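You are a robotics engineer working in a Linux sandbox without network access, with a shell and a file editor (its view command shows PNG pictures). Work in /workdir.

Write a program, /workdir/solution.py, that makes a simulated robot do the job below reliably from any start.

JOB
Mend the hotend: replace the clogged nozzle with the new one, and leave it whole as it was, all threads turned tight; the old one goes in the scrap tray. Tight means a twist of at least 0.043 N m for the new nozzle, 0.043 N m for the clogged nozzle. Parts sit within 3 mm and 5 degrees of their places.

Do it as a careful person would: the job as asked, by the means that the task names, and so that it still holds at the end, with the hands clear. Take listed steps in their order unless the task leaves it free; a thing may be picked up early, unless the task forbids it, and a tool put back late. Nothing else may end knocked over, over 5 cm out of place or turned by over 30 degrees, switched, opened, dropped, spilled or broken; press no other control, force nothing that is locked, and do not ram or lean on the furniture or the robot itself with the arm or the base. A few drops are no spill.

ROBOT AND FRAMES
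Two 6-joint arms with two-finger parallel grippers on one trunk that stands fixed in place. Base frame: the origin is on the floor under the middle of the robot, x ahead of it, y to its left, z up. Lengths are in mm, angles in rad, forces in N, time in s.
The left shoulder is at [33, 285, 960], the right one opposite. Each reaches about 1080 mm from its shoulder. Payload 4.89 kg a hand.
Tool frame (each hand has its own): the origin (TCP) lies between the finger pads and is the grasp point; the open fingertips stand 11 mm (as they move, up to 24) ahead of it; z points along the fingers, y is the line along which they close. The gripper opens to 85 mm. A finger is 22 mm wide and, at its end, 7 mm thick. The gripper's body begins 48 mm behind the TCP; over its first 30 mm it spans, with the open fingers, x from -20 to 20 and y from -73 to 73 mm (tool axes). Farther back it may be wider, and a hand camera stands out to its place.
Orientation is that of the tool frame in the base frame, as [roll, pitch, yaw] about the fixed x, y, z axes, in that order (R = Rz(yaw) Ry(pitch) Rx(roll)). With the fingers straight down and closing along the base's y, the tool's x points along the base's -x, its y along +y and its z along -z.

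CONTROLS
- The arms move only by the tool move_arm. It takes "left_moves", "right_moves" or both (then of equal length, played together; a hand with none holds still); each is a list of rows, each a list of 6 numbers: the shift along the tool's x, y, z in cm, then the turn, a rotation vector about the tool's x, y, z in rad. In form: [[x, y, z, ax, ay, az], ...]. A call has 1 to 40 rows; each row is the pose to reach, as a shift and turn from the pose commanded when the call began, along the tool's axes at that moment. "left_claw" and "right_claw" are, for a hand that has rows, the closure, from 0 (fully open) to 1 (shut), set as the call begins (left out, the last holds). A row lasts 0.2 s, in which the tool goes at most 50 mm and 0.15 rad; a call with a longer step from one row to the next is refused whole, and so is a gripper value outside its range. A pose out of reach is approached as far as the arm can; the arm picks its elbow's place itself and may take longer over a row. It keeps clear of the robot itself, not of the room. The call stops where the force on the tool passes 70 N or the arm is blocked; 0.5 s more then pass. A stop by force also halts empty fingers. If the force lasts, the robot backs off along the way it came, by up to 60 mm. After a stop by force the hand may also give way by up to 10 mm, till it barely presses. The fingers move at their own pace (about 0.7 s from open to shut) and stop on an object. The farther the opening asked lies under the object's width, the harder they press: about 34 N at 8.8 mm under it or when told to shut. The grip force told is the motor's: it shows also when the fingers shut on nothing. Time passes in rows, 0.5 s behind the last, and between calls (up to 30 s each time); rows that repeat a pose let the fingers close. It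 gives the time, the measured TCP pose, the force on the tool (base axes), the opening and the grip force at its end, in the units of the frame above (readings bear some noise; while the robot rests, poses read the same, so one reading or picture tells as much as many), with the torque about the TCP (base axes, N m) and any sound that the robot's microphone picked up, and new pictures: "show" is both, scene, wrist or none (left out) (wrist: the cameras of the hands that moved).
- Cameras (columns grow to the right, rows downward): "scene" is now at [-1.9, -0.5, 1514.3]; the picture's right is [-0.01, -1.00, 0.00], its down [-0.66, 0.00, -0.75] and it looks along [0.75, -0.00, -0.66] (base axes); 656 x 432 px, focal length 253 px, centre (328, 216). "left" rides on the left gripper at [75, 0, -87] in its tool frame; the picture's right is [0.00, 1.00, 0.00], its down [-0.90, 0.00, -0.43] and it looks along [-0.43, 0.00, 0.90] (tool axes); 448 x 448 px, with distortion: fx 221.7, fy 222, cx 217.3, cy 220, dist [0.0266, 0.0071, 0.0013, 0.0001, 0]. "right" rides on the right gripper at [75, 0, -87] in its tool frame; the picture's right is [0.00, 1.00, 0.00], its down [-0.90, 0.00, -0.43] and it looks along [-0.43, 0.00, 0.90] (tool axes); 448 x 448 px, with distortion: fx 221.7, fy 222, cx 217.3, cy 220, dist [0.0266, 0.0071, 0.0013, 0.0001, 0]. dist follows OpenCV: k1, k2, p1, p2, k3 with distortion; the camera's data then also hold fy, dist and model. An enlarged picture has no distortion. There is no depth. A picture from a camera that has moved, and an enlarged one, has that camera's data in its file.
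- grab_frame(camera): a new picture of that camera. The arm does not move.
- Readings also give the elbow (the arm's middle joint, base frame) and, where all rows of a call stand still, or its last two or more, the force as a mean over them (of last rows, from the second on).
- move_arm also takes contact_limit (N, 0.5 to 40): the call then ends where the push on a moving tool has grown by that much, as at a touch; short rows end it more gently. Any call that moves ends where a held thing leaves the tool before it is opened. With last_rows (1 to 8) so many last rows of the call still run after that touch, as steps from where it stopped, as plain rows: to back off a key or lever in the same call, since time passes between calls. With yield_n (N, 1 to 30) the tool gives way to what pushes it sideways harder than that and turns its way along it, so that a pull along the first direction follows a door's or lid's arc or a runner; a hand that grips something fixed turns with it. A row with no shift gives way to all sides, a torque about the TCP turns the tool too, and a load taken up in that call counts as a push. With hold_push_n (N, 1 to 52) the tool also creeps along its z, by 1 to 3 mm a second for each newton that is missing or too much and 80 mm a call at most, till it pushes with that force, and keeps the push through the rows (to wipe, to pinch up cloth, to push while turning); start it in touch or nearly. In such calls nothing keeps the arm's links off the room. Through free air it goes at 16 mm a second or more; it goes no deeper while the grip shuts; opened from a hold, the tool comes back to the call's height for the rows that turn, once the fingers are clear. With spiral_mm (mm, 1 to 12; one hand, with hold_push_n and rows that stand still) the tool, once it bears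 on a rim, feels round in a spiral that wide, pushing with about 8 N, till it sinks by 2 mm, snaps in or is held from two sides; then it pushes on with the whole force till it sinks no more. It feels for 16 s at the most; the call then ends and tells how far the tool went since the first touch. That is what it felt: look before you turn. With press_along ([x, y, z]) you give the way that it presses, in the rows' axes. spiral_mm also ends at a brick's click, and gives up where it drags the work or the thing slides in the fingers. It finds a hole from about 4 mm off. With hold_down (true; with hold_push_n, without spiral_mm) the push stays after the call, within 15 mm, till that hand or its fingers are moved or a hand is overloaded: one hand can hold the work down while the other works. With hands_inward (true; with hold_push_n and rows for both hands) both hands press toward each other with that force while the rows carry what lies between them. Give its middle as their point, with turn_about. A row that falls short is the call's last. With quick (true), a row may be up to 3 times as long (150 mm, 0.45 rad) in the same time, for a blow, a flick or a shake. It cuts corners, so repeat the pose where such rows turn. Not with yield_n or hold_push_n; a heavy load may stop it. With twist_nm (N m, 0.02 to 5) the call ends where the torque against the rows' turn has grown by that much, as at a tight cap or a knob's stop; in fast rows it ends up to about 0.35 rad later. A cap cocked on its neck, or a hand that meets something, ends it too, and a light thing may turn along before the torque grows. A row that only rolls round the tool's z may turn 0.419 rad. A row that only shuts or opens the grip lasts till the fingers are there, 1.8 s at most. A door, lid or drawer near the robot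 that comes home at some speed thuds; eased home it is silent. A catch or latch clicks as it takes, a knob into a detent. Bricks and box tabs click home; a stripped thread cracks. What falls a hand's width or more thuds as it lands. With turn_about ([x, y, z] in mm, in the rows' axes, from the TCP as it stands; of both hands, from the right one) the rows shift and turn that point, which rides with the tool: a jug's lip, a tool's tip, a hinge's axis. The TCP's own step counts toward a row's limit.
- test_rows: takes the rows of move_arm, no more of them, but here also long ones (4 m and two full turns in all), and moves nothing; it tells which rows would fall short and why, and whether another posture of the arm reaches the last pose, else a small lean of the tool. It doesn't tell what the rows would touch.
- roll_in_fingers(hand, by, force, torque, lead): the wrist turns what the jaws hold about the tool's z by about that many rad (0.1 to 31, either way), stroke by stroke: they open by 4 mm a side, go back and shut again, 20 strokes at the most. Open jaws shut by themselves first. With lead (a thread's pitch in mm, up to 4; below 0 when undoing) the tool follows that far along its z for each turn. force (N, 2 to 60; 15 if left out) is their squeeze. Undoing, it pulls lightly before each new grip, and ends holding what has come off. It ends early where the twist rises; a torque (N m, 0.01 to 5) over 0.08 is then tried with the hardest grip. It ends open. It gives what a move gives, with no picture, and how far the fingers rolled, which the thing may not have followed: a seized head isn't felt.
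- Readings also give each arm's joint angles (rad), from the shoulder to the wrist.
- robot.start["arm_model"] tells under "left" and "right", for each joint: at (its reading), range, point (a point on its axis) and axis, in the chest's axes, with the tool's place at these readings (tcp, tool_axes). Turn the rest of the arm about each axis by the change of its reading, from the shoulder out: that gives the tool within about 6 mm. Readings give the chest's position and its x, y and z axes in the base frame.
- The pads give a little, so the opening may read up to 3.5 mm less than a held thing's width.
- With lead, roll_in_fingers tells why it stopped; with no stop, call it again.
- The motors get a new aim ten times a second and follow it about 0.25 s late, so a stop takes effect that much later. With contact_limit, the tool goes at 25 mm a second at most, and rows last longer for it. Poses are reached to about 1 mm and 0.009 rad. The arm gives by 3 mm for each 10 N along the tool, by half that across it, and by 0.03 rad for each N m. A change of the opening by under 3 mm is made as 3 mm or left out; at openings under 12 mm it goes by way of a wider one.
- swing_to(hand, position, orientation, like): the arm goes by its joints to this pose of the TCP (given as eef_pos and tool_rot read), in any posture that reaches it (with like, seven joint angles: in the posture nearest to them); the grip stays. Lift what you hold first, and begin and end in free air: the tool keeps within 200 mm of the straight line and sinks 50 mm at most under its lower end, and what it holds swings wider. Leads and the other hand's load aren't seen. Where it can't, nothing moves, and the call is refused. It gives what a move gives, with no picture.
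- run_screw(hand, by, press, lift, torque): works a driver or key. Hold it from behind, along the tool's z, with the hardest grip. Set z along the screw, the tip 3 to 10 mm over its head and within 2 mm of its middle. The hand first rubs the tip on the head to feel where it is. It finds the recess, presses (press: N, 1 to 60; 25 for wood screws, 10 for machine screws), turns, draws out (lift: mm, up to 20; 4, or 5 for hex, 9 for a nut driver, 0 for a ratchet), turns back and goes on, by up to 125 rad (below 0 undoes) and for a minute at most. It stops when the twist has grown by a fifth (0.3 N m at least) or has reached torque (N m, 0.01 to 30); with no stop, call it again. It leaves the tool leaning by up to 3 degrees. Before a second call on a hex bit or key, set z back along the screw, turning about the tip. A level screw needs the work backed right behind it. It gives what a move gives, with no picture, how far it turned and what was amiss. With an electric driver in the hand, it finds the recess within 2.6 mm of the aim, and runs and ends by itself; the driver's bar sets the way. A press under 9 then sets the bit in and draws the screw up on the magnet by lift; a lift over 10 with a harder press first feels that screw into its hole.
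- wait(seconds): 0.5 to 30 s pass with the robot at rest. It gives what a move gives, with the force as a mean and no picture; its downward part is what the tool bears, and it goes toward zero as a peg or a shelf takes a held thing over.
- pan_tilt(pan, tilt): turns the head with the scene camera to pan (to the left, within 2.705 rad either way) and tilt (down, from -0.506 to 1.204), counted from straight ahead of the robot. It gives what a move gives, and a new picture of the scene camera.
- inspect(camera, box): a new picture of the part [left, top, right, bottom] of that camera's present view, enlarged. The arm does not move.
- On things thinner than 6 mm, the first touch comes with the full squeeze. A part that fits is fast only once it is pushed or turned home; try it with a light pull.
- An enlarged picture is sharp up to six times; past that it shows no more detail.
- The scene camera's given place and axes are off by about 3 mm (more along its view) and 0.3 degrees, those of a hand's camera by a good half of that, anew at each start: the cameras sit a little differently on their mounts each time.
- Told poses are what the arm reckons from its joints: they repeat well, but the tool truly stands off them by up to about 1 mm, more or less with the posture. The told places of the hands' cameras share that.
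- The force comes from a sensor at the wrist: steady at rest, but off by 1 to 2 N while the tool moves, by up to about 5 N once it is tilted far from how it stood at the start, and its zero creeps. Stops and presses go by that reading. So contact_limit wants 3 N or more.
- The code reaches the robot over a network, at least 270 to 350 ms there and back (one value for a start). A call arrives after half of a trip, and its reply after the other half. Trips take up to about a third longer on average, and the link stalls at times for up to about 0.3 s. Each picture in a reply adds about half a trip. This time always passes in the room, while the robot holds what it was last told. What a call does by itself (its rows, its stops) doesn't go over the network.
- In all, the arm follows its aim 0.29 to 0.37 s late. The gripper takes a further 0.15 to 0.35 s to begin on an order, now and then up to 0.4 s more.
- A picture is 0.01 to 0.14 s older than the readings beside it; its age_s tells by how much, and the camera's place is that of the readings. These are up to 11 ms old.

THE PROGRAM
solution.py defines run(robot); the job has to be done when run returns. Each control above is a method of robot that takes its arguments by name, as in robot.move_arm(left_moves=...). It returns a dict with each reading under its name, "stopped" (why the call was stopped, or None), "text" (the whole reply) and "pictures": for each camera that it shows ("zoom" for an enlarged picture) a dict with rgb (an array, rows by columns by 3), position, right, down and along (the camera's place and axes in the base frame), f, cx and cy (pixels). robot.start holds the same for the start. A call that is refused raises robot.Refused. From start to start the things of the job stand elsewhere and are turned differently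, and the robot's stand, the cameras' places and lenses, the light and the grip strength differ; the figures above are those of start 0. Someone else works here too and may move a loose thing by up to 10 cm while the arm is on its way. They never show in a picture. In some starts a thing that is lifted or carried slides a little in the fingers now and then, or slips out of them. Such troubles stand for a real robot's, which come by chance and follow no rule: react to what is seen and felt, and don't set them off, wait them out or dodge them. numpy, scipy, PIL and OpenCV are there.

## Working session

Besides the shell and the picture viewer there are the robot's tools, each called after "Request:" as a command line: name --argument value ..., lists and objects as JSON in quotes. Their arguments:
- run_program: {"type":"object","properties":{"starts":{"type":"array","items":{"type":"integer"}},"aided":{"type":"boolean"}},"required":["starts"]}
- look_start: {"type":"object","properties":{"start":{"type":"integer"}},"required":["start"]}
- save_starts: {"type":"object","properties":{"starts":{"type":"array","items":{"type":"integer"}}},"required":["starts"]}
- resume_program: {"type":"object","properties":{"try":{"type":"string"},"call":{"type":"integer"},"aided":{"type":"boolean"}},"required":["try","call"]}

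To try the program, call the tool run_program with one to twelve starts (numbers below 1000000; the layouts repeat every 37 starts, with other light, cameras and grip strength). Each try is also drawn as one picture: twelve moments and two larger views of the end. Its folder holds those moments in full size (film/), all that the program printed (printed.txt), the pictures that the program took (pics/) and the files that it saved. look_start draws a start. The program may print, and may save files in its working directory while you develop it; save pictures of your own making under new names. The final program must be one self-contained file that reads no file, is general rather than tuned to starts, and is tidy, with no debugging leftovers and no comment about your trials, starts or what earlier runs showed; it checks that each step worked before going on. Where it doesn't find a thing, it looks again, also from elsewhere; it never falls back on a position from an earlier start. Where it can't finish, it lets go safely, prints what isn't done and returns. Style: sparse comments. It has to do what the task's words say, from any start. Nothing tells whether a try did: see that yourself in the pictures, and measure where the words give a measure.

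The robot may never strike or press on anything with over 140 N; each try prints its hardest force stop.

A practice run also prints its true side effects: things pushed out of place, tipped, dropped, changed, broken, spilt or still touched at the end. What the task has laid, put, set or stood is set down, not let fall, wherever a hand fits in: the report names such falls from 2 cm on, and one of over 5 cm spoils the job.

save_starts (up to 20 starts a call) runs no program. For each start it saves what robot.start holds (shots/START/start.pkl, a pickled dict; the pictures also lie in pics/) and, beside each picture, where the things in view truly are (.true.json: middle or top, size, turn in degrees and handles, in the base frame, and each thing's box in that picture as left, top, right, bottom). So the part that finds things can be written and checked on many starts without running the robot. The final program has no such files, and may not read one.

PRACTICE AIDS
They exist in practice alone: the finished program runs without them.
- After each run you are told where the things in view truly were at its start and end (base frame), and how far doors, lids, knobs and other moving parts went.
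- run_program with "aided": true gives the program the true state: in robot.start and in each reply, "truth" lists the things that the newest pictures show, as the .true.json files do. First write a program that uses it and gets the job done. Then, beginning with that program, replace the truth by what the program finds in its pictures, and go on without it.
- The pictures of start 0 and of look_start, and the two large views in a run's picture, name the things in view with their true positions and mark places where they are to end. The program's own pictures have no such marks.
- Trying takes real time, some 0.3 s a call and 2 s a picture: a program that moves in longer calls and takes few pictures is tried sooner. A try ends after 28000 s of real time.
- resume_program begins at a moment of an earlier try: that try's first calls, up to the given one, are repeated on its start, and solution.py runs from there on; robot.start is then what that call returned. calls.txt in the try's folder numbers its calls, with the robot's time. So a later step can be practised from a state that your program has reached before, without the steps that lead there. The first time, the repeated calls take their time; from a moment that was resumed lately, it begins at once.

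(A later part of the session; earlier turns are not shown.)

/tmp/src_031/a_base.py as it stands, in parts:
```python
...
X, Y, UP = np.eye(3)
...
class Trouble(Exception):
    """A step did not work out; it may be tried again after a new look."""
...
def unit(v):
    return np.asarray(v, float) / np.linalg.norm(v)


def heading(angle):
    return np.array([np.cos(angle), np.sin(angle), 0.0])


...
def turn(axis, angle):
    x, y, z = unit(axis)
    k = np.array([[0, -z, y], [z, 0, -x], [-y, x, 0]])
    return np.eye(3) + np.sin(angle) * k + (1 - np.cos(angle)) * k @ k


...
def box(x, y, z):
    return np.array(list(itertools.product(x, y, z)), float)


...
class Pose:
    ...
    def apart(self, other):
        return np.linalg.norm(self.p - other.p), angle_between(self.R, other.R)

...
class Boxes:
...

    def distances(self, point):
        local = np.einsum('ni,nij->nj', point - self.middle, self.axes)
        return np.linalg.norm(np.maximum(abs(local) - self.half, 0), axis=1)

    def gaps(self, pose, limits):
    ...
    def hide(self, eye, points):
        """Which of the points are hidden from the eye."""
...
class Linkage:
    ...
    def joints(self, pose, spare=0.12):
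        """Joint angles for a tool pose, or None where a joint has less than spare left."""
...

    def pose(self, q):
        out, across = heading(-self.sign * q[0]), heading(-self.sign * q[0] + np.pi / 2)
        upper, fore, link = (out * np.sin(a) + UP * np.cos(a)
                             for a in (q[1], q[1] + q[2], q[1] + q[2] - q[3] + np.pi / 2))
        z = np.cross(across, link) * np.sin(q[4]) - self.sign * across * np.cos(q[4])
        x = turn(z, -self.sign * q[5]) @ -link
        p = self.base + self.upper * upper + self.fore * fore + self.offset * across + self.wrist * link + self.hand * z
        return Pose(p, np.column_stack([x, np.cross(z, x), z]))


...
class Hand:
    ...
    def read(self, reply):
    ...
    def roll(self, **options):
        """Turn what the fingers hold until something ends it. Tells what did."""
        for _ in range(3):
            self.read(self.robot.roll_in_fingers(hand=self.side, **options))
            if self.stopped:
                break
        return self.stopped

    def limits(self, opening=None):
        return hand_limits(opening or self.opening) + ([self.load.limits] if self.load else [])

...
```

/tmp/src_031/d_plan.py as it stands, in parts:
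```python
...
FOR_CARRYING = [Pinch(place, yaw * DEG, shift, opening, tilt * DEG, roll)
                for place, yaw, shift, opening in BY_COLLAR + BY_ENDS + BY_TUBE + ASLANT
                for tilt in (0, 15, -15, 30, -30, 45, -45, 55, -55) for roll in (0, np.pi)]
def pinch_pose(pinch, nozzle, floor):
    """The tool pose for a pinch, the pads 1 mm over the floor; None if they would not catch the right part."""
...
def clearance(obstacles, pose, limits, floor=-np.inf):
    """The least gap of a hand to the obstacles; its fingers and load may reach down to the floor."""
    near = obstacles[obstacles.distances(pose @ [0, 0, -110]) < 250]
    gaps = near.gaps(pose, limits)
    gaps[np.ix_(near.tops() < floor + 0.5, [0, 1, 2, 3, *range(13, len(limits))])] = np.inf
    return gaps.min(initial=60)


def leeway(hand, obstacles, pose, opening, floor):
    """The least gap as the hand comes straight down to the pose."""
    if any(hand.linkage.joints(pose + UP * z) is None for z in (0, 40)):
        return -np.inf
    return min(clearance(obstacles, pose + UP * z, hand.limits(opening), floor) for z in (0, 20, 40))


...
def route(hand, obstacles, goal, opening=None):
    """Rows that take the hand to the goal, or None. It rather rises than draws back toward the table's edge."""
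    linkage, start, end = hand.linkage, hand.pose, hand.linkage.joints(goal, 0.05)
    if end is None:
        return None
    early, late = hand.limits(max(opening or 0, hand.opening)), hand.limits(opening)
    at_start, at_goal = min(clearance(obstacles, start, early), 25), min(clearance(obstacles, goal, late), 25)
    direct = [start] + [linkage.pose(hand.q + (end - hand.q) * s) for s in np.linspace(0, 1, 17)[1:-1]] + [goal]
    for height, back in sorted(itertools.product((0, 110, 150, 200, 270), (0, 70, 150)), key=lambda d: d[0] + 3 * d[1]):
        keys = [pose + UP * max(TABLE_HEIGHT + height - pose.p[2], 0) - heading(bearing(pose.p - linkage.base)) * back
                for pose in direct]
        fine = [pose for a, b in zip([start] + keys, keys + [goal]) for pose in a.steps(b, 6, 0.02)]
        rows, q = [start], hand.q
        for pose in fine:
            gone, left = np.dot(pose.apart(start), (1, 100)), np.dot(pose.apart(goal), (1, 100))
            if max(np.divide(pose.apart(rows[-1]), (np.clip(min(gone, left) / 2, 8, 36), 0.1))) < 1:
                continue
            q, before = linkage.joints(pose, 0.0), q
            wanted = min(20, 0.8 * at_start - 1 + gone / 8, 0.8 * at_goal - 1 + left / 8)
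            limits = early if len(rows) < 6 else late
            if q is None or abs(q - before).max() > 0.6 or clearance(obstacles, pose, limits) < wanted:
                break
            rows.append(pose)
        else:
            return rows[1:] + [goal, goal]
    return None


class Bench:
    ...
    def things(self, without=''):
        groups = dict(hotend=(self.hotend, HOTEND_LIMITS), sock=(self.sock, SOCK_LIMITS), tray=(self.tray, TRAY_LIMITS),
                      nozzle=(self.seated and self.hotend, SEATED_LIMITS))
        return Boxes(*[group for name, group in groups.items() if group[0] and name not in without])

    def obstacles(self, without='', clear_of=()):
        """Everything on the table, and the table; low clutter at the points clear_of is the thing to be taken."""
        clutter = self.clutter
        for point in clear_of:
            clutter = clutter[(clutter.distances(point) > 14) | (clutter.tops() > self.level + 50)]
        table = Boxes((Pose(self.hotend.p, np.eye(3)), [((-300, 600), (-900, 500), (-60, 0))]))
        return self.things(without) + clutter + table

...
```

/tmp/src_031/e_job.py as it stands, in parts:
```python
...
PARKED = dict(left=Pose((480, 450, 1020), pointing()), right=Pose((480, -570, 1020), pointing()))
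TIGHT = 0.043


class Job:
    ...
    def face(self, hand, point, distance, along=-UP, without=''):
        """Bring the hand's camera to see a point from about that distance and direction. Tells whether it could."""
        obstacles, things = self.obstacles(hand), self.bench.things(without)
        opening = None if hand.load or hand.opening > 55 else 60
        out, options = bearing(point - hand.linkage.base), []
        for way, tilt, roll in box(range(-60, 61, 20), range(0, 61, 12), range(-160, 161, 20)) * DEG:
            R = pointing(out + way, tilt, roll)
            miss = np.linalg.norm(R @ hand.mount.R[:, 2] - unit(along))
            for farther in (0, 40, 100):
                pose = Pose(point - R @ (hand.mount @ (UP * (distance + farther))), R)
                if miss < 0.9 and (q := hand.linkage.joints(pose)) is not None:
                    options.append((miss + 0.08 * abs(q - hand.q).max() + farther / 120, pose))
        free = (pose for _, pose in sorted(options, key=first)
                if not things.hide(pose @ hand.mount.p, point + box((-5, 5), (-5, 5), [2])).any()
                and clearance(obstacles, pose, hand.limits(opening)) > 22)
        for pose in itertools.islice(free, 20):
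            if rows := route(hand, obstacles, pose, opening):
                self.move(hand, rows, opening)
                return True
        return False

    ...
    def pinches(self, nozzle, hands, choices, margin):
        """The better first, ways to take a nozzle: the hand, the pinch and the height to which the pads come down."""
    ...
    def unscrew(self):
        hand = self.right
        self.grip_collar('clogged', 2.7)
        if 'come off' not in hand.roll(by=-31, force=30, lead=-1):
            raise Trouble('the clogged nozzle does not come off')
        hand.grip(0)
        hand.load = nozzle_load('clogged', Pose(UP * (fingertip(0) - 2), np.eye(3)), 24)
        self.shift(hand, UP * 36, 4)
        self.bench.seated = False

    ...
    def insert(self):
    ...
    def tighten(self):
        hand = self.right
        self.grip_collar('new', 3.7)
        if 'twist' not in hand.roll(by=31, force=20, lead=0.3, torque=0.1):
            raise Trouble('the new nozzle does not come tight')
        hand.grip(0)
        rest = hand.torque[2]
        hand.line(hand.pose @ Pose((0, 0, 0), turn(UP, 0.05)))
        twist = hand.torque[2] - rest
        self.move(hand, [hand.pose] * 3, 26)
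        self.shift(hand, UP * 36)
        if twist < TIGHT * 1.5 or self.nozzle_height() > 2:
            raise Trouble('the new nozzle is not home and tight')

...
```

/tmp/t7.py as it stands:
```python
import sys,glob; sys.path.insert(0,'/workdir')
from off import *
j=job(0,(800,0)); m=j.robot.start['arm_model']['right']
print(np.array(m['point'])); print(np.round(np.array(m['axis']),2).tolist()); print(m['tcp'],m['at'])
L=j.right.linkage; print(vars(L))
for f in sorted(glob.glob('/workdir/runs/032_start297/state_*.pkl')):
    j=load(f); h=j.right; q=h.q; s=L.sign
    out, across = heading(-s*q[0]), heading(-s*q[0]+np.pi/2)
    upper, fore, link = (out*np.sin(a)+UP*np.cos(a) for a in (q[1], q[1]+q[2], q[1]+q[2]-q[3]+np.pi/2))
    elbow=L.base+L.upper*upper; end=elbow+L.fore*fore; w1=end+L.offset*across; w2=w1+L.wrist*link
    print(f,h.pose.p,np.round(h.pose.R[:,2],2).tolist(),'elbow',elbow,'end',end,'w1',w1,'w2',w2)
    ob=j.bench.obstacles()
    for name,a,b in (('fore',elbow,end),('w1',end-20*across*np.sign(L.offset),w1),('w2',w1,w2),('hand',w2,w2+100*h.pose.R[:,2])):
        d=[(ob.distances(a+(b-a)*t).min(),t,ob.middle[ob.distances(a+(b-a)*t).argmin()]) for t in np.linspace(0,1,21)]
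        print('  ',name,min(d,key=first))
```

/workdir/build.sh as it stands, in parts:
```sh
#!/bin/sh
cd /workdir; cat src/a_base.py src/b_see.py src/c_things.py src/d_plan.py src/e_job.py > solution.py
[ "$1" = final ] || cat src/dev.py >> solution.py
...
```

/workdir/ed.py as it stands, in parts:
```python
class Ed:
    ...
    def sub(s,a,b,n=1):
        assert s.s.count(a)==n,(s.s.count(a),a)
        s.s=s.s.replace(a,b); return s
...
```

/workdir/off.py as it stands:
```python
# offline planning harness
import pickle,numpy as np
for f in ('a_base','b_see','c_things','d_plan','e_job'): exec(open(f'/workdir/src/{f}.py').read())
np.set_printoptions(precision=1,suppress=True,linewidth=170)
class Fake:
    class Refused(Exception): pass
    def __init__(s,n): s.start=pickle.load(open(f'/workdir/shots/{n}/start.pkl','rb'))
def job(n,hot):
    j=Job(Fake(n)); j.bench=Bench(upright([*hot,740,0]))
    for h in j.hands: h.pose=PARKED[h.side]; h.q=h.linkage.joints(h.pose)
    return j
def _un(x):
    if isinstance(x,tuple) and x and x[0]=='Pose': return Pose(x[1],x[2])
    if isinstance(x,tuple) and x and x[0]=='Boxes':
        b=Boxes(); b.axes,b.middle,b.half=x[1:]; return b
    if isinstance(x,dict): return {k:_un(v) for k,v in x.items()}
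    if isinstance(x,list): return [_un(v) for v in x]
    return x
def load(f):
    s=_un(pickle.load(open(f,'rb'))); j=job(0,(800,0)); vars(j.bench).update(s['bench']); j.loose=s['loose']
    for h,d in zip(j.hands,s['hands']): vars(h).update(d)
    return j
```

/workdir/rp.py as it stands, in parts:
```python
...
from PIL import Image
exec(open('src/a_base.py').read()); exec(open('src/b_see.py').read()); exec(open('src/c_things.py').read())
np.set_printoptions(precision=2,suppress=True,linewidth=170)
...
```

```bash
cd /workdir; cat > /tmp/e1.py <<'E'
import sys; sys.path.insert(0,'/workdir')
from ed import Ed
with Ed('a_base.py') as e:
    e.sub("""    def distances(self, point):
        local = np.einsum('ni,nij->nj', point - self.middle, self.axes)
        return np.linalg.norm(np.maximum(abs(local) - self.half, 0), axis=1)
""","""    def distances(self, points):
        local = np.einsum('...ni,nij->...nj', np.asarray(points)[..., None, :] - self.middle, self.axes)
        return np.linalg.norm(np.maximum(abs(local) - self.half, 0), axis=-1)
""")
    e.sub("""    def pose(self, q):
        out, across = heading(-self.sign * q[0]), heading(-self.sign * q[0] + np.pi / 2)
        upper, fore, link = (out * np.sin(a) + UP * np.cos(a)
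                             for a in (q[1], q[1] + q[2], q[1] + q[2] - q[3] + np.pi / 2))
        z = np.cross(across, link) * np.sin(q[4]) - self.sign * across * np.cos(q[4])
        x = turn(z, -self.sign * q[5]) @ -link
        p = self.base + self.upper * upper + self.fore * fore + self.offset * across + self.wrist * link + self.hand * z
        return Pose(p, np.column_stack([x, np.cross(z, x), z]))
""","""    def links(self, q):
        \"\"\"The directions of upper arm, forearm and the wrist's two links, and the points where these end.\"\"\"
        out, across = heading(-self.sign * q[0]), heading(-self.sign * q[0] + np.pi / 2)
        upper, fore, link = (out * np.sin(a) + UP * np.cos(a)
                             for a in (q[1], q[1] + q[2], q[1] + q[2] - q[3] + np.pi / 2))
        ways = np.array([upper, fore, across, link])
        return ways, self.base + np.cumsum(ways * [[self.upper], [self.fore], [self.offset], [self.wrist]], axis=0)

    def pose(self, q):
        (_, _, across, link), ends = self.links(q)
        z = np.cross(across, link) * np.sin(q[4]) - self.sign * across * np.cos(q[4])
        x = turn(z, -self.sign * q[5]) @ -link
        return Pose(ends[-1] + self.hand * z, np.column_stack([x, np.cross(z, x), z]))

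    def gap(self, obstacles, q):
        \"\"\"By how much the forearm and the wrist's housings clear the obstacles.\"\"\"
        ends = self.links(q)[1]
        spine = [np.linspace(a - unit(b - a) * 15, b, n) for a, b, n in zip(ends, ends[1:], (9, 6, 5))]
        return obstacles.distances(np.vstack(spine)).min(initial=200) - 55
""")
    e.sub('''        """Turn what the fingers hold until something ends it. Tells what did."""
        for _ in range(3):
            self.read(self.robot.roll_in_fingers(hand=self.side, **options))
            if self.stopped:
                break
        return self.stopped
''','''        """Turn what the fingers hold until something ends it. Gives the angle turned."""
        angle = 0.0
        for _ in range(3):
            reply = self.robot.roll_in_fingers(hand=self.side, **options)
            self.read(reply)
            angle += abs(reply['fingers rolled'])
            if self.stopped:
                break
        return angle
''')
with Ed('d_plan.py') as e:
    e.sub("""    if any(hand.linkage.joints(pose + UP * z) is None for z in (0, 40)):
        return -np.inf
    return min(clearance(obstacles, pose + UP * z, hand.limits(opening), floor) for z in (0, 20, 40))
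""","""    low, high = (hand.linkage.joints(pose + UP * z) for z in (0, 40))
    if low is None or high is None:
        return -np.inf
    return min(hand.linkage.gap(obstacles, low),
               *(clearance(obstacles, pose + UP * z, hand.limits(opening), floor) for z in (0, 20, 40)))
""")
    e.sub("""    if end is None:
        return None
    early, late = hand.limits(max(opening or 0, hand.opening)), hand.limits(opening)
    at_start, at_goal = min(clearance(obstacles, start, early), 25), min(clearance(obstacles, goal, late), 25)
""","""    if end is None or linkage.gap(obstacles, end) < 0:
        return None

    def gap(pose, q, limits):
        return min(clearance(obstacles, pose, limits), linkage.gap(obstacles, q), 25)

    early, late = hand.limits(max(opening or 0, hand.opening)), hand.limits(opening)
    at_start, at_goal = gap(start, hand.q, early), gap(goal, end, late)
""")
    e.sub("""            limits = early if len(rows) < 6 else late
            if q is None or abs(q - before).max() > 0.6 or clearance(obstacles, pose, limits) < wanted:
""","""            if q is None or abs(q - before).max() > 0.6 or gap(pose, q, early if len(rows) < 6 else late) < wanted:
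""")
with Ed('e_job.py') as e:
    e.sub("""TIGHT = 0.043
""","""TIGHT = 0.043
THREAD_TURN = 24.4
""")
    e.sub("""        if 'come off' not in hand.roll(by=-31, force=30, lead=-1):
""","""        hand.roll(by=-31, force=30, lead=-1)
        if 'come off' not in hand.stopped:
""")
    e.sub("""        if 'twist' not in hand.roll(by=31, force=20, lead=0.3, torque=0.1):
            raise Trouble('the new nozzle does not come tight')
""","""        # A stop short of the thread's length counts only when another go hardly turns the nozzle.
        for _ in range(4):
            angle = hand.roll(by=31, force=20, lead=0.3, torque=0.1)
            if 'twist' not in hand.stopped:
                raise Trouble('the new nozzle does not come tight')
            if not 0.8 < angle < THREAD_TURN:
                break
""")
E
python3 /tmp/e1.py; ./build.sh; python3 /tmp/t7.py >/dev/null; cat > /tmp/t8.py <<'E'
import sys,glob,time; sys.path.insert(0,'/workdir')
from off import *
for f in sorted(glob.glob('/workdir/runs/032_start297/state_*.pkl')):
    j=load(f); h=j.right
    print(h.linkage.gap(j.obstacles(h),h.q), h.linkage.pose(h.q).apart(h.pose))
    t=time.time(); [h.linkage.gap(j.obstacles(h),h.q) for _ in range(20)]; print((time.time()-t)/20, len(j.obstacles(h).half))
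    nz=j.loose['new']
    for h in j.hands: h.pose=PARKED[h.side]; h.q=h.linkage.joints(h.pose)
    t=time.time(); w=j.pinches(nz,j.hands,FOR_CARRYING,0); print(time.time()-t,len(w))
    for h,p,l in w[:6]: print(h.side,np.round(p,2),l,h.linkage.gap(j.obstacles(h),h.linkage.joints(pinch_pose(p,nz,l))))
E
python3 /tmp/t8.py; cat /tmp/t5.py /tmp/t6.py; grep -n "fingers rolled" -r runs/032_start318/calls.txt | head -2; cat rp.py | head -20
```

```text
1624 solution.py
-16.55780762192603 (np.float64(0.9730319989258364), np.float64(0.0016568297282510674))
0.0008229136466979981 452
0.20760393142700195 20
left [ 0.   0.   0.  27.  -0.5  0. ] 739.5232477155555 125.64640823546063
left [ 0.   0.   0.  27.  -0.5  3.1] 739.5232477155555 125.64640823546063
left [ 0.   0.   0.  27.  -0.8  3.1] 739.5232477155555 61.92954760808516
left [ 0.   0.   0.  20.  -0.5  0. ] 739.5232477155555 125.64640823546063
left [ 0.   0.   0.  20.  -0.5  3.1] 739.5232477155555 125.64640823546063
left [ 0.   0.   0.  20.  -0.8  3.1] 739.5232477155555 61.92954760808516
-8.725620540950558 (np.float64(0.5368113285302037), np.float64(0.0009143613707806822))
0.0008215188980102539 452
0.21090435981750488 20
left [ 0.   0.   0.  27.  -0.5  0. ] 739.5232477155555 125.66124124942962
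left [ 0.   0.   0.  27.  -0.5  3.1] 739.5232477155555 125.66124124942962
left [ 0.   0.   0.  27.  -0.8  3.1] 739.5232477155555 61.945780258458285
left [ 0.   0.   0.  20.  -0.5  0. ] 739.5232477155555 125.66124124942962
left [ 0.   0.   0.  20.  -0.5  3.1] 739.5232477155555 125.66124124942962
left [ 0.   0.   0.  20.  -0.8  3.1] 739.5232477155555 61.945780258458285
exec(open('/workdir/off.py').read())
import glob,time,collections
rng=np.random.default_rng(0)
def choose(j,nz):
    for name,ways in (('I',j.pinches(nz,[j.right],FOR_INSERTION,2)),('C',None)):
        ways=ways if ways is not None else j.pinches(nz,j.hands,FOR_CARRYING,0)
        for k,(h,p,lv) in enumerate(ways[:20]):
            obs=j.bench.obstacles(); g=pinch_pose(p,nz,lv); over=g+UP*38
            o=max(p.opening,40 if clearance(obs,over,hand_limits(40))>3 else 0)
            if route(h,obs,over,o):
                return (name,h.side[0],k,*[round(float(v)) for v in (p.place,p.yaw/DEG,p.shift,p.opening,p.tilt/DEG,p.roll,o)]),leeway(h,j.bench.obstacles(clear_of=nz@box([0],[0],(-6,6,20))),g,p.opening,lv),len(ways)
    return None,0,0
if __name__=='__main__':
  for d,nzs in (('138',None),('147',None),('138',(786,-46))):
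    f=sorted(glob.glob(f'/workdir/runs/029_start{d}/state*'))[0]
    j=load(f); nz0=j.loose['new']; res=collections.defaultdict(list); t=time.time()
    if nzs: nz0=lying([791.5,-40,747,-133*DEG,0.0]); nz0.p[2]=751.3
    for i in range(20):
        nz=lying([*(nz0.p+rng.normal(0,1,3)*[1,1,.3]),bearing(nz0.R[:,2])+rng.normal(0,2.5)*DEG,0])
        k,gap,n=choose(j,nz); res[k].append((round(gap,1),n))
    print(d,nzs,round((time.time()-t)/20,1),'s')
    for k,v in res.items(): print('  ',k,len(v),'gap',min(v)[0],max(v)[0],'ways',min(x[1] for x in v))
exec(open('/tmp/t5.py').read().split("if __name__")[0])
import sys
rng=np.random.default_rng(int(sys.argv[1]))
res=collections.Counter(); bad=[]
for i in range(90):
    hot=(rng.choice([773,823]),rng.choice([-52,-102,-152,-202]))
    j=job(0,hot); b=j.bench; b.seated=False
    b.sock=resting_sock(np.eye(3))+np.array([hot[0]-75,hot[1]-125,740])
    a=rng.uniform(-2,2); b.tray=upright([*(b.hotend.p+heading(a)*rng.uniform(120,190)),rng.uniform(0,np.pi)])
    while True:
        p=b.hotend.p+heading(rng.uniform(-np.pi,np.pi))*rng.uniform(28,110); w=rng.uniform(-np.pi,np.pi)
        nz=lying([p[0],p[1],b.floor(p)+6.5,w,0])
        th=b.things(); th=th[th.tops()>748]
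        if th.gaps(nz,[NOZZLE_LIMITS]).min()>0.5 and not b.in_tray(p): break
    k,gap,n=choose(j,nz)
    res[k and (k[0],k[1],k[3],k[4])]+=1
    if not k or gap<2: bad.append((hot,(nz.p-b.hotend.p).round().tolist(),round(w/DEG),k,round(gap,1),round(th.gaps(nz,[NOZZLE_LIMITS]).min(),1)))
print(dict(res)); [print(x) for x in bad]
# offline: load pictures of a run
import json,numpy as np,cv2,glob
from PIL import Image
exec(open('src/a_base.py').read()); exec(open('src/b_see.py').read()); exec(open('src/c_things.py').read())
np.set_printoptions(precision=2,suppress=True,linewidth=170)
def pic(run,name):
    j=json.load(open(f'runs/{run}/pics/{name}.json')); rgb=np.array(Image.open(f'runs/{run}/pics/{name}.png').convert('RGB'))
    return j,rgb
def view(run,name):
    j,rgb=pic(run,name); v=View(dict(j,rgb=rgb)); v.rgb=rgb; return v
def draw(v,model,pose,im=None,col=(0,255,255)):
    if im is None: im=v.rgb.copy()
    for c,_ in model:
        h=cv2.convexHull(v.project(pose@c).astype(np.float32))
        cv2.polylines(im,[(h*16).astype(np.int32)],True,col,1,cv2.LINE_AA,4)
    return im
```

```bash
cd /workdir; cat > /tmp/e2.py <<'E'
import sys; sys.path.insert(0,'/workdir')
from ed import Ed
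with Ed('e_job.py') as e:
    e.sub("""                    options.append((miss + 0.08 * abs(q - hand.q).max() + farther / 120, pose))
        free = (pose for _, pose in sorted(options, key=first)
                if not things.hide(pose @ hand.mount.p, point + box((-5, 5), (-5, 5), [2])).any()
                and clearance(obstacles, pose, hand.limits(opening)) > 22)
""","""                    options.append((miss + 0.08 * abs(q - hand.q).max() + farther / 120, pose, q))
        free = (pose for _, pose, q in sorted(options, key=first)
                if not things.hide(pose @ hand.mount.p, point + box((-5, 5), (-5, 5), [2])).any()
                and min(clearance(obstacles, pose, hand.limits(opening)), hand.linkage.gap(obstacles, q)) > 22)
""")
E
python3 /tmp/e2.py; ./build.sh; sed 's#/workdir/src/#/tmp/src_031/#' off.py > /tmp/off_old.py; sed 's#/workdir/off.py#/tmp/off_old.py#' /tmp/t5.py > /tmp/t5o.py; sed 's#/tmp/t5.py#/tmp/t5o.py#' /tmp/t6.py > /tmp/t6o.py; export OMP_NUM_THREADS=1; (time python3 /tmp/t6.py 1; python3 /tmp/t6.py 2) > /tmp/n.txt 2>&1 & (time python3 /tmp/t6o.py 1; python3 /tmp/t6o.py 2) > /tmp/o.txt 2>&1; wait; echo NEW; cat /tmp/n.txt; echo OLD; cat /tmp/o.txt
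```

```text
1624 solution.py
NEW
{('I', 'r', 0, 0): 16, ('C', 'r', 0, 0): 44, ('C', 'r', 20, 0): 5, ('C', 'r', 8, 90): 20, ('C', 'r', 0, -25): 2, ('C', 'r', 8, 75): 1, ('C', 'r', 0, 45): 2}
((np.int64(773), np.int64(-102)), [13.0, -67.0, 6.0], 173, ('C', 'r', 0, 20, 0, 6, 12, 0, 0, 40), np.float64(2.0), np.float64(1.5))

real	0m26.924s
user	0m26.627s
sys	0m0.072s
{('C', 'r', 0, 0): 43, ('I', 'r', 0, 0): 25, ('C', 'r', 8, 90): 11, ('C', 'r', 20, 0): 8, ('C', 'r', 8, 105): 2, ('C', 'r', 0, -45): 1}
OLD
{('I', 'r', 0, 0): 16, ('C', 'r', 0, 0): 44, ('C', 'r', 20, 0): 5, ('C', 'r', 8, 90): 20, ('C', 'r', 0, -25): 2, ('C', 'r', 8, 75): 1, ('C', 'r', 0, 45): 2}
((np.int64(773), np.int64(-102)), [13.0, -67.0, 6.0], 173, ('C', 'r', 0, 20, 0, 6, 12, 0, 0, 40), np.float64(2.0), np.float64(1.5))

real	0m23.203s
user	0m23.038s
sys	0m0.072s
{('C', 'r', 0, 0): 43, ('I', 'r', 0, 0): 25, ('C', 'r', 8, 90): 11, ('C', 'r', 20, 0): 8, ('C', 'r', 8, 105): 2, ('C', 'r', 0, -45): 1}
```

```bash
cd /workdir; awk 'length>120' src/[a-e]*.py | head; python3 -c "import ast;ast.parse(open('solution.py').read())"
```

```text
        if c not in ('follow', 'line', 'move', 'run', '_run', 'refine', '<listcomp>', '<genexpr>', 'picture', 'fit_nozzle', '_ff'): chain.append(c)
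        s._r = robot; s.start = robot.start; s.Refused = robot.Refused; s.n = 0; s.truth = robot.start.get('truth', []); s.cpu = time.process_time()
                t = [l[:170] for l in r['text'].split('\n') if not l.startswith(('t:', 'left_', 'right_', 'chest', 'head pan')) and 'joints allow' not in l]
                log(f"#{s.n} {r['t']:.0f} {side[0].upper()} {_chain()}", np.array(r[side + '_eef_pos']), 'F', np.array(r[side + '_contact_force']), 'tz', r[side + '_torque'][2], 'o', r[side + '_opening'], r[side + '_grasp_force'], t or '', slow)
                tr = [(t['name'][:6], t['centre']) for t in r.get('truth') or [] if t['name'] in ('new nozzle', 'silicone sock', 'clogged nozzle', 'scrap tray')]
    if share > (0.85 if 'fit_sock' in who else 0.6) or 'candidates' not in who and 'nozzle_near' not in who and 'fit_sock' not in who:
        log('   fit', who, [v.n for v in views], pose.p, 'moved', pose.p - place(np.array(start, float)).p, 'turn', round(pose.apart(place(np.array(start, float)))[1] / DEG, 1), 'share', round(share, 2))
                cv2.polylines(v.drawn, [(h * 16).astype(np.int32)], True, (0, 255, 255) if share > 0.6 else (255, 0, 255), 1, cv2.LINE_AA, 4)
        P = np.array([r.p for r in rows]); log('   route', hand.load.name, _chain(2, 2), 'back', round(min(hand.pose.p[0], goal.p[0]) - P[:, 0].min()), 'minx', round(P[:, 0].min()), 'top', round(P[:, 2].max()), 'rows', len(rows))
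        pickle.dump(_plain(dict(bench=vars(j.bench), loose=j.loose, hands=[{k: v for k, v in vars(h).items() if k in ('pose', 'q', 'opening', 'mount')} for h in j.hands])), open(f'state_{_SPY[0].n:03d}.pkl', 'wb'))
```

Request:
run_program --starts '[319,320,321,322,323,324,325,326,327,328,329,334]'

```text
start 319: the program ran to its end; ended at 534 s after 122 calls; force stops 0; side effects: none; picture: runs/033_start319/film.png
truly, at the start (base frame, mm): new nozzle middle [682.0, 16.0, 746.0], turned -65.0 degrees; silicone sock middle [823.0, -52.0, 811.0], turned -90.0 degrees; scrap top [937.0, -241.0, 744.0], turned -65.0 degrees; bearing pack middle [783.0, -302.0, 748.0], turned -6.0 degrees; brown mailer left inner wall middle [784.0, -400.0, 741.0], turned to 0.0 degrees (shut 90.0, open 0.0); brown mailer left front ear middle [704.0, -474.0, 741.0], turned to -0.0 degrees (shut 90.0, open 0.0); brown mailer left wall top middle [784.0, -432.0, 741.0], turned to 0.0 degrees (shut 90.0, open 0.0); brown mailer left outer wall middle [784.0, -464.0, 741.0], turned to -0.0 degrees (shut 90.0, open 0.0); brown mailer left back ear middle [864.0, -474.0, 741.0], turned to 0.0 degrees (shut 90.0, open 0.0); scrap tray middle [937.0, -241.0, 751.0], turned -65.0 degrees; brown mailer front wall middle [703.0, -582.0, 741.0], turned to 0.0 degrees (shut 90.0, open 0.0); brown mailer middle [784.0, -582.0, 741.0], turned -90.0 degrees
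truly, at the end (base frame, mm): new nozzle middle [823.0, -52.0, 807.0], turned -138.0 degrees; silicone sock middle [823.0, -52.0, 811.0], turned -90.0 degrees; scrap top [937.0, -241.0, 744.0], turned -65.0 degrees; brown mailer front wall middle [703.0, -582.0, 741.0], turned to 0.0 degrees (shut 90.0, open 0.0); brown mailer left front ear middle [704.0, -474.0, 741.0], turned to -0.0 degrees (shut 90.0, open 0.0); brown mailer right front ear middle [704.0, -690.0, 741.0], turned to -0.0 degrees (shut 90.0, open 0.0); brown mailer middle [784.0, -582.0, 741.0], turned -90.0 degrees; brown mailer left outer wall middle [784.0, -464.0, 741.0], turned to -0.0 degrees (shut 90.0, open 0.0); brown mailer right outer wall middle [784.0, -700.0, 741.0], turned to -0.0 degrees (shut 90.0, open 0.0); brown mailer left wall top middle [784.0, -432.0, 741.0], turned to 0.0 degrees (shut 90.0, open 0.0); brown mailer right wall top middle [784.0, -732.0, 741.0], turned to 0.0 degrees (shut 90.0, open 0.0); brown mailer left inner wall middle [784.0, -400.0, 741.0], turned to 0.0 degrees (shut 90.0, open 0.0)
truly, parts that move: brown mailer left inner wall turns from 90 (shut) to 0 (open) degrees: 0 at the start, 0 to 0 on the way, 0 at the end; brown mailer left front ear turns from 90 (shut) to 0 (open) degrees: -0 at the start, -0 to -0 on the way, -0 at the end; brown mailer left wall top turns from 90 (shut) to 0 (open) degrees: 0 at the start, 0 to 0 on the way, 0 at the end; brown mailer left outer wall turns from 90 (shut) to 0 (open) degrees: -0 at the start, -0 to -0 on the way, -0 at the end; brown mailer left back ear turns from 90 (shut) to 0 (open) degrees: 0 at the start, 0 to 0 on the way, 0 at the end; brown mailer front wall turns from 90 (shut) to 0 (open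) degrees: 0 at the start, 0 to 0 on the way, 0 at the end; brown mailer right front ear turns from 90 (shut) to 0 (open) degrees: -0 at the start, -0 to -0 on the way, -0 at the end; brown mailer right outer wall turns from 90 (shut) to 0 (open) degrees: -0 at the start, -0 to -0 on the way, -0 at the end
find_bench: the sock on the hotend is not made out
The hotend is mended.

start 320: the program ran to its end; ended at 509 s after 102 calls; force stops 0; side effects: none; picture: runs/033_start320/film.png
truly, at the start (base frame, mm): new nozzle middle [882.0, 32.0, 746.0], turned -8.0 degrees; silicone sock middle [773.0, -102.0, 811.0], turned -90.0 degrees; clogged nozzle middle [773.0, -102.0, 807.0], turned -90.0 degrees; scrap top [904.0, -210.0, 744.0], turned -73.0 degrees; bearing pack middle [733.0, -352.0, 748.0], turned -6.0 degrees; brown mailer left inner wall middle [734.0, -450.0, 741.0], turned to 0.0 degrees (shut 90.0, open 0.0); brown mailer left wall top middle [734.0, -482.0, 741.0], turned to 0.0 degrees (shut 90.0, open 0.0); brown mailer left outer wall middle [734.0, -514.0, 741.0], turned to -0.0 degrees (shut 90.0, open 0.0); brown mailer left front ear middle [654.0, -524.0, 741.0], turned to -0.0 degrees (shut 90.0, open 0.0); brown mailer left back ear middle [814.0, -524.0, 741.0], turned to 0.0 degrees (shut 90.0, open 0.0); scrap tray middle [904.0, -210.0, 751.0], turned -73.0 degrees; brown mailer left lid wing middle [896.0, -534.0, 741.0], turned to 0.0 degrees (shut 90.0, open 0.0); brown mailer front wall middle [653.0, -632.0, 741.0], turned to 0.0 degrees (shut 90.0, open 0.0); brown mailer middle [734.0, -632.0, 741.0], turned -90.0 degrees; brown mailer back wall middle [816.0, -632.0, 741.0], turned to -0.0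 degrees (shut 90.0, open 0.0)
truly, at the end (base frame, mm): new nozzle middle [773.0, -102.0, 807.0], turned -148.0 degrees; silicone sock middle [773.0, -102.0, 811.0], turned -90.0 degrees; clogged nozzle middle [906.0, -222.0, 750.0], turned 115.0 degrees; scrap top [904.0, -210.0, 744.0], turned -73.0 degrees; brown mailer left front ear middle [654.0, -524.0, 741.0], turned to -0.0 degrees (shut 90.0, open 0.0); brown mailer front wall middle [653.0, -632.0, 741.0], turned to 0.0 degrees (shut 90.0, open 0.0); brown mailer right front ear middle [654.0, -740.0, 741.0], turned to -0.0 degrees (shut 90.0, open 0.0); brown mailer left outer wall middle [734.0, -514.0, 741.0], turned to -0.0 degrees (shut 90.0, open 0.0); brown mailer middle [734.0, -632.0, 741.0], turned -90.0 degrees; brown mailer left wall top middle [734.0, -482.0, 741.0], turned to 0.0 degrees (shut 90.0, open 0.0); brown mailer left inner wall middle [734.0, -450.0, 741.0], turned to 0.0 degrees (shut 90.0, open 0.0); brown mailer right outer wall middle [734.0, -750.0, 741.0], turned to -0.0 degrees (shut 90.0, open 0.0); bearing pack middle [733.0, -352.0, 748.0], turned -6.0 degrees; brown mailer right wall top middle [734.0, -782.0, 741.0], turned to 0.0 degrees (shut 90.0, open 0.0); brown mailer left back ear middle [814.0, -524.0, 741.0], turned to 0.0 degrees (shut 90.0, open 0.0); brown mailer back wall middle [816.0, -632.0, 741.0], turned to -0.0 degrees (shut 90.0, open 0.0)
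truly, parts that move: brown mailer left inner wall turns from 90 (shut) to 0 (open) degrees: 0 at the start, 0 to 0 on the way, 0 at the end; brown mailer left wall top turns from 90 (shut) to 0 (open) degrees: 0 at the start, 0 to 0 on the way, 0 at the end; brown mailer left outer wall turns from 90 (shut) to 0 (open) degrees: -0 at the start, -0 to -0 on the way, -0 at the end; brown mailer left front ear turns from 90 (shut) to 0 (open) degrees: -0 at the start, -0 to -0 on the way, -0 at the end; brown mailer left back ear turns from 90 (shut) to 0 (open) degrees: 0 at the start, 0 to 0 on the way, 0 at the end; brown mailer left lid wing turns from 90 (shut) to 0 (open) degrees: 0 at the start, 0 to 0 on the way, 0 at the end; brown mailer front wall turns from 90 (shut) to 0 (open) degrees: 0 at the start, 0 to 0 on the way, 0 at the end; brown mailer back wall turns from 90 (shut) to 0 (open) degrees: -0 at the start, -0 to -0 on the way, -0 at the end
The hotend is mended.

start 321: the program ran to its end; ended at 538 s after 121 calls; force stops 0; side effects: none; picture: runs/033_start321/film.png
truly, at the start (base frame, mm): new nozzle middle [839.0, 113.0, 746.0], turned -76.0 degrees; silicone sock middle [773.0, -102.0, 811.0], turned -90.0 degrees; clogged nozzle middle [773.0, -102.0, 807.0], turned -90.0 degrees; scrap top [900.0, -245.0, 744.0], turned -79.0 degrees; bearing pack middle [733.0, -352.0, 748.0], turned -6.0 degrees; brown mailer left inner wall middle [734.0, -450.0, 741.0], turned to 0.0 degrees (shut 90.0, open 0.0); brown mailer left wall top middle [734.0, -482.0, 741.0], turned to 0.0 degrees (shut 90.0, open 0.0); brown mailer left front ear middle [654.0, -524.0, 741.0], turned to -0.0 degrees (shut 90.0,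 open 0.0); brown mailer left outer wall middle [734.0, -514.0, 741.0], turned to -0.0 degrees (shut 90.0, open 0.0); scrap tray middle [900.0, -245.0, 751.0], turned -79.0 degrees; brown mailer left back ear middle [814.0, -524.0, 741.0], turned to 0.0 degrees (shut 90.0, open 0.0); brown mailer front wall middle [653.0, -632.0, 741.0], turned to 0.0 degrees (shut 90.0, open 0.0); brown mailer middle [734.0, -632.0, 741.0], turned -90.0 degrees; brown mailer left lid wing middle [896.0, -534.0, 741.0], turned to 0.0 degrees (shut 90.0, open 0.0)
truly, at the end (base frame, mm): new nozzle middle [773.0, -102.0, 807.0], turned -112.0 degrees; silicone sock middle [773.0, -102.0, 811.0], turned -90.0 degrees; scrap top [900.0, -245.0, 744.0], turned -79.0 degrees; brown mailer left front ear middle [654.0, -524.0, 741.0], turned to -0.0 degrees (shut 90.0, open 0.0); brown mailer front wall middle [653.0, -632.0, 741.0], turned to 0.0 degrees (shut 90.0, open 0.0); brown mailer right front ear middle [654.0, -740.0, 741.0], turned to -0.0 degrees (shut 90.0, open 0.0); brown mailer left outer wall middle [734.0, -514.0, 741.0], turned to -0.0 degrees (shut 90.0, open 0.0); brown mailer middle [734.0, -632.0, 741.0], turned -90.0 degrees; brown mailer left wall top middle [734.0, -482.0, 741.0], turned to 0.0 degrees (shut 90.0, open 0.0); brown mailer left inner wall middle [734.0, -450.0, 741.0], turned to 0.0 degrees (shut 90.0, open 0.0); brown mailer right outer wall middle [734.0, -750.0, 741.0], turned to -0.0 degrees (shut 90.0, open 0.0); bearing pack middle [733.0, -352.0, 748.0], turned -6.0 degrees; brown mailer left back ear middle [814.0, -524.0, 741.0], turned to 0.0 degrees (shut 90.0, open 0.0); brown mailer back wall middle [816.0, -632.0, 741.0], turned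 to -0.0 degrees (shut 90.0, open 0.0)
truly, parts that move: brown mailer left inner wall turns from 90 (shut) to 0 (open) degrees: 0 at the start, 0 to 0 on the way, 0 at the end; brown mailer left wall top turns from 90 (shut) to 0 (open) degrees: 0 at the start, 0 to 0 on the way, 0 at the end; brown mailer left front ear turns from 90 (shut) to 0 (open) degrees: -0 at the start, -0 to -0 on the way, -0 at the end; brown mailer left outer wall turns from 90 (shut) to 0 (open) degrees: -0 at the start, -0 to -0 on the way, -0 at the end; brown mailer left back ear turns from 90 (shut) to 0 (open) degrees: 0 at the start, 0 to 0 on the way, 0 at the end; brown mailer front wall turns from 90 (shut) to 0 (open) degrees: 0 at the start, 0 to 0 on the way, 0 at the end; brown mailer left lid wing turns from 90 (shut) to 0 (open) degrees: 0 at the start, 0 to 0 on the way, 0 at the end; brown mailer right front ear turns from 90 (shut) to 0 (open) degrees: -0 at the start, -0 to -0 on the way, -0 at the end
The hotend is mended.

start 322: the program ran to its end; ended at 569 s after 129 calls; force stops 0; side effects: none; picture: runs/033_start322/film.png
truly, at the start (base frame, mm): new nozzle middle [732.0, -134.0, 746.0], turned -166.0 degrees; silicone sock middle [823.0, -52.0, 811.0], turned -90.0 degrees; scrap top [893.0, 78.0, 744.0], turned -174.0 degrees; bearing pack middle [783.0, -302.0, 748.0], turned -6.0 degrees; brown mailer left inner wall middle [784.0, -400.0, 741.0], turned to 0.0 degrees (shut 90.0, open 0.0); brown mailer left front ear middle [704.0, -474.0, 741.0], turned to -0.0 degrees (shut 90.0, open 0.0); brown mailer left wall top middle [784.0, -432.0, 741.0], turned to 0.0 degrees (shut 90.0, open 0.0); brown mailer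 left outer wall middle [784.0, -464.0, 741.0], turned to -0.0 degrees (shut 90.0, open 0.0); brown mailer left back ear middle [864.0, -474.0, 741.0], turned to 0.0 degrees (shut 90.0, open 0.0); brown mailer front wall middle [703.0, -582.0, 741.0], turned to 0.0 degrees (shut 90.0, open 0.0); brown mailer middle [784.0, -582.0, 741.0], turned -90.0 degrees; scrap tray middle [893.0, 78.0, 751.0], turned -174.0 degrees
truly, at the end (base frame, mm): new nozzle middle [823.0, -52.0, 807.0], turned -134.0 degrees; silicone sock middle [823.0, -52.0, 811.0], turned -90.0 degrees; scrap top [893.0, 78.0, 744.0], turned -174.0 degrees; brown mailer front wall middle [703.0, -582.0, 741.0], turned to 0.0 degrees (shut 90.0, open 0.0); brown mailer left front ear middle [704.0, -474.0, 741.0], turned to -0.0 degrees (shut 90.0, open 0.0); brown mailer right front ear middle [704.0, -690.0, 741.0], turned to -0.0 degrees (shut 90.0, open 0.0); brown mailer middle [784.0, -582.0, 741.0], turned -90.0 degrees; brown mailer left outer wall middle [784.0, -464.0, 741.0], turned to -0.0 degrees (shut 90.0, open 0.0); brown mailer right outer wall middle [784.0, -700.0, 741.0], turned to -0.0 degrees (shut 90.0, open 0.0); brown mailer left wall top middle [784.0, -432.0, 741.0], turned to 0.0 degrees (shut 90.0, open 0.0); brown mailer right wall top middle [784.0, -732.0, 741.0], turned to 0.0 degrees (shut 90.0, open 0.0); brown mailer left inner wall middle [784.0, -400.0, 741.0], turned to 0.0 degrees (shut 90.0, open 0.0)
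truly, parts that move: brown mailer left inner wall turns from 90 (shut) to 0 (open) degrees: 0 at the start, 0 to 0 on the way, 0 at the end; brown mailer left front ear turns from 90 (shut) to 0 (open) degrees: -0 at the start, -0 to -0 on the way, -0 at the end; brown mailer left wall top turns from 90 (shut) to 0 (open) degrees: 0 at the start, 0 to 0 on the way, 0 at the end; brown mailer left outer wall turns from 90 (shut) to 0 (open) degrees: -0 at the start, -0 to -0 on the way, -0 at the end; brown mailer left back ear turns from 90 (shut) to 0 (open) degrees: 0 at the start, 0 to 0 on the way, 0 at the end; brown mailer front wall turns from 90 (shut) to 0 (open) degrees: 0 at the start, 0 to 0 on the way, 0 at the end; brown mailer right front ear turns from 90 (shut) to 0 (open) degrees: -0 at the start, -0 to -0 on the way, -0 at the end; brown mailer right outer wall turns from 90 (shut) to 0 (open) degrees: -0 at the start, -0 to -0 on the way, -0 at the end
put_sock_on: the sock was not taken
The hotend is mended.

start 323: the program ran to its end; ended at 519 s after 115 calls; force stops 0; side effects: none; picture: runs/033_start323/film.png
truly, at the start (base frame, mm): silicone sock middle [823.0, -52.0, 811.0], turned -90.0 degrees; scrap top [938.0, -133.0, 744.0], turned -107.0 degrees; bearing pack middle [783.0, -302.0, 748.0], turned -6.0 degrees; brown mailer left inner wall middle [784.0, -400.0, 741.0], turned to 0.0 degrees (shut 90.0, open 0.0); brown mailer left front ear middle [704.0, -474.0, 741.0], turned to -0.0 degrees (shut 90.0, open 0.0); brown mailer left wall top middle [784.0, -432.0, 741.0], turned to 0.0 degrees (shut 90.0, open 0.0); brown mailer left outer wall middle [784.0, -464.0, 741.0], turned to -0.0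 degrees (shut 90.0, open 0.0)
truly, at the end (base frame, mm): new nozzle middle [823.0, -52.0, 807.0], turned 161.0 degrees; silicone sock middle [823.0, -52.0, 811.0], turned -90.0 degrees; scrap top [938.0, -133.0, 744.0], turned -107.0 degrees; brown mailer front wall middle [703.0, -582.0, 741.0], turned to 0.0 degrees (shut 90.0, open 0.0); brown mailer left front ear middle [704.0, -474.0, 741.0], turned to -0.0 degrees (shut 90.0, open 0.0); brown mailer right front ear middle [704.0, -690.0, 741.0], turned to -0.0 degrees (shut 90.0, open 0.0); brown mailer middle [784.0, -582.0, 741.0], turned -90.0 degrees; brown mailer left outer wall middle [784.0, -464.0, 741.0], turned to -0.0 degrees (shut 90.0, open 0.0); brown mailer right outer wall middle [784.0, -700.0, 741.0], turned to -0.0 degrees (shut 90.0, open 0.0); brown mailer left wall top middle [784.0, -432.0, 741.0], turned to 0.0 degrees (shut 90.0, open 0.0); brown mailer right wall top middle [784.0, -732.0, 741.0], turned to 0.0 degrees (shut 90.0, open 0.0); brown mailer left inner wall middle [784.0, -400.0, 741.0], turned to 0.0 degrees (shut 90.0, open 0.0)
truly, parts that move: brown mailer left inner wall turns from 90 (shut) to 0 (open) degrees: 0 at the start, 0 to 0 on the way, 0 at the end; brown mailer left front ear turns from 90 (shut) to 0 (open) degrees: -0 at the start, -0 to -0 on the way, -0 at the end; brown mailer left wall top turns from 90 (shut) to 0 (open) degrees: 0 at the start, 0 to 0 on the way, 0 at the end; brown mailer left outer wall turns from 90 (shut) to 0 (open) degrees: -0 at the start, -0 to -0 on the way, -0 at the end; brown mailer front wall turns from 90 (shut) to 0 (open) degrees: 0 at the start, 0 to 0 on the way, 0 at the end; brown mailer right front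 ear turns from 90 (shut) to 0 (open) degrees: -0 at the start, -0 to -0 on the way, -0 at the end; brown mailer right outer wall turns from 90 (shut) to 0 (open) degrees: -0 at the start, -0 to -0 on the way, -0 at the end; brown mailer right wall top turns from 90 (shut) to 0 (open) degrees: 0 at the start, 0 to 0 on the way, 0 at the end
The hotend is mended.

start 324: the program ran to its end; ended at 570 s after 141 calls; force stops 0; side effects: none; picture: runs/033_start324/film.png
truly, at the start (base frame, mm): new nozzle middle [696.0, -81.0, 746.0], turned -14.0 degrees; silicone sock middle [823.0, -52.0, 811.0], turned -90.0 degrees; scrap top [930.0, -82.0, 744.0], turned -80.0 degrees
truly, at the end (base frame, mm): new nozzle middle [823.0, -52.0, 807.0], turned -147.0 degrees; silicone sock middle [823.0, -52.0, 811.0], turned -90.0 degrees; clogged nozzle middle [919.0, -87.0, 751.0], turned 137.0 degrees; scrap top [930.0, -82.0, 744.0], turned -80.0 degrees; brown mailer front wall middle [703.0, -582.0, 741.0], turned to 0.0 degrees (shut 90.0, open 0.0); brown mailer left front ear middle [704.0, -474.0, 741.0], turned to -0.0 degrees (shut 90.0, open 0.0); brown mailer right front ear middle [704.0, -690.0, 741.0], turned to -0.0 degrees (shut 90.0, open 0.0); brown mailer middle [784.0, -582.0, 741.0], turned -90.0 degrees; brown mailer left outer wall middle [784.0, -464.0, 741.0], turned to -0.0 degrees (shut 90.0, open 0.0); brown mailer right outer wall middle [784.0, -700.0, 741.0], turned to -0.0 degrees (shut 90.0, open 0.0); brown mailer left wall top middle [784.0, -432.0, 741.0], turned to 0.0 degrees (shut 90.0, open 0.0); brown mailer right wall top middle [784.0, -732.0, 741.0], turned to 0.0 degrees (shut 90.0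, open 0.0); brown mailer left inner wall middle [784.0, -400.0, 741.0], turned to 0.0 degrees (shut 90.0, open 0.0)
truly, parts that move: brown mailer front wall turns from 90 (shut) to 0 (open) degrees: 0 at the start, 0 to 0 on the way, 0 at the end; brown mailer left front ear turns from 90 (shut) to 0 (open) degrees: -0 at the start, -0 to -0 on the way, -0 at the end; brown mailer right front ear turns from 90 (shut) to 0 (open) degrees: -0 at the start, -0 to -0 on the way, -0 at the end; brown mailer left outer wall turns from 90 (shut) to 0 (open) degrees: -0 at the start, -0 to -0 on the way, -0 at the end; brown mailer right outer wall turns from 90 (shut) to 0 (open) degrees: -0 at the start, -0 to -0 on the way, -0 at the end; brown mailer left wall top turns from 90 (shut) to 0 (open) degrees: 0 at the start, 0 to 0 on the way, 0 at the end; brown mailer right wall top turns from 90 (shut) to 0 (open) degrees: 0 at the start, 0 to 0 on the way, 0 at the end; brown mailer left inner wall turns from 90 (shut) to 0 (open) degrees: 0 at the start, 0 to 0 on the way, 0 at the end
find_bench: the sock on the hotend is not made out
find_bench: the sock on the hotend is not made out
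The hotend is mended.

start 325: the program ran to its end; ended at 547 s after 118 calls; force stops 0; side effects: none; picture: runs/033_start325/film.png
truly, at the start (base frame, mm): new nozzle middle [730.0, -63.0, 746.0], turned -111.0 degrees; silicone sock middle [823.0, -52.0, 811.0], turned -90.0 degrees; scrap top [815.0, -142.0, 744.0], turned -179.0 degrees; brown mailer left front ear middle [704.0, -474.0, 741.0], turned to -0.0 degrees (shut 90.0, open 0.0); bearing pack middle [783.0, -302.0, 748.0], turned -6.0 degrees; brown mailer left inner wall middle [784.0, -400.0, 741.0], turned to 0.0 degrees (shut 90.0, open 0.0); brown mailer left wall top middle [784.0, -432.0, 741.0], turned to 0.0 degrees (shut 90.0, open 0.0); brown mailer left outer wall middle [784.0, -464.0, 741.0], turned to -0.0 degrees (shut 90.0, open 0.0); brown mailer front wall middle [703.0, -582.0, 741.0], turned to 0.0 degrees (shut 90.0, open 0.0); brown mailer middle [784.0, -582.0, 741.0], turned -90.0 degrees; brown mailer left back ear middle [864.0, -474.0, 741.0], turned to 0.0 degrees (shut 90.0, open 0.0)
truly, at the end (base frame, mm): new nozzle middle [823.0, -52.0, 807.0], turned -111.0 degrees; silicone sock middle [823.0, -52.0, 811.0], turned -90.0 degrees; clogged nozzle middle [815.0, -159.0, 750.0], turned 114.0 degrees; scrap top [815.0, -142.0, 744.0], turned -179.0 degrees; brown mailer front wall middle [703.0, -582.0, 741.0], turned to 0.0 degrees (shut 90.0, open 0.0); brown mailer left front ear middle [704.0, -474.0, 741.0], turned to -0.0 degrees (shut 90.0, open 0.0); brown mailer right front ear middle [704.0, -690.0, 741.0], turned to -0.0 degrees (shut 90.0, open 0.0); brown mailer middle [784.0, -582.0, 741.0], turned -90.0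 degrees; brown mailer left outer wall middle [784.0, -464.0, 741.0], turned to -0.0 degrees (shut 90.0, open 0.0); brown mailer right outer wall middle [784.0, -700.0, 741.0], turned to -0.0 degrees (shut 90.0, open 0.0); brown mailer left wall top middle [784.0, -432.0, 741.0], turned to 0.0 degrees (shut 90.0, open 0.0); brown mailer right wall top middle [784.0, -732.0, 741.0], turned to 0.0 degrees (shut 90.0, open 0.0); brown mailer left inner wall middle [784.0, -400.0, 741.0], turned to 0.0 degrees (shut 90.0, open 0.0)
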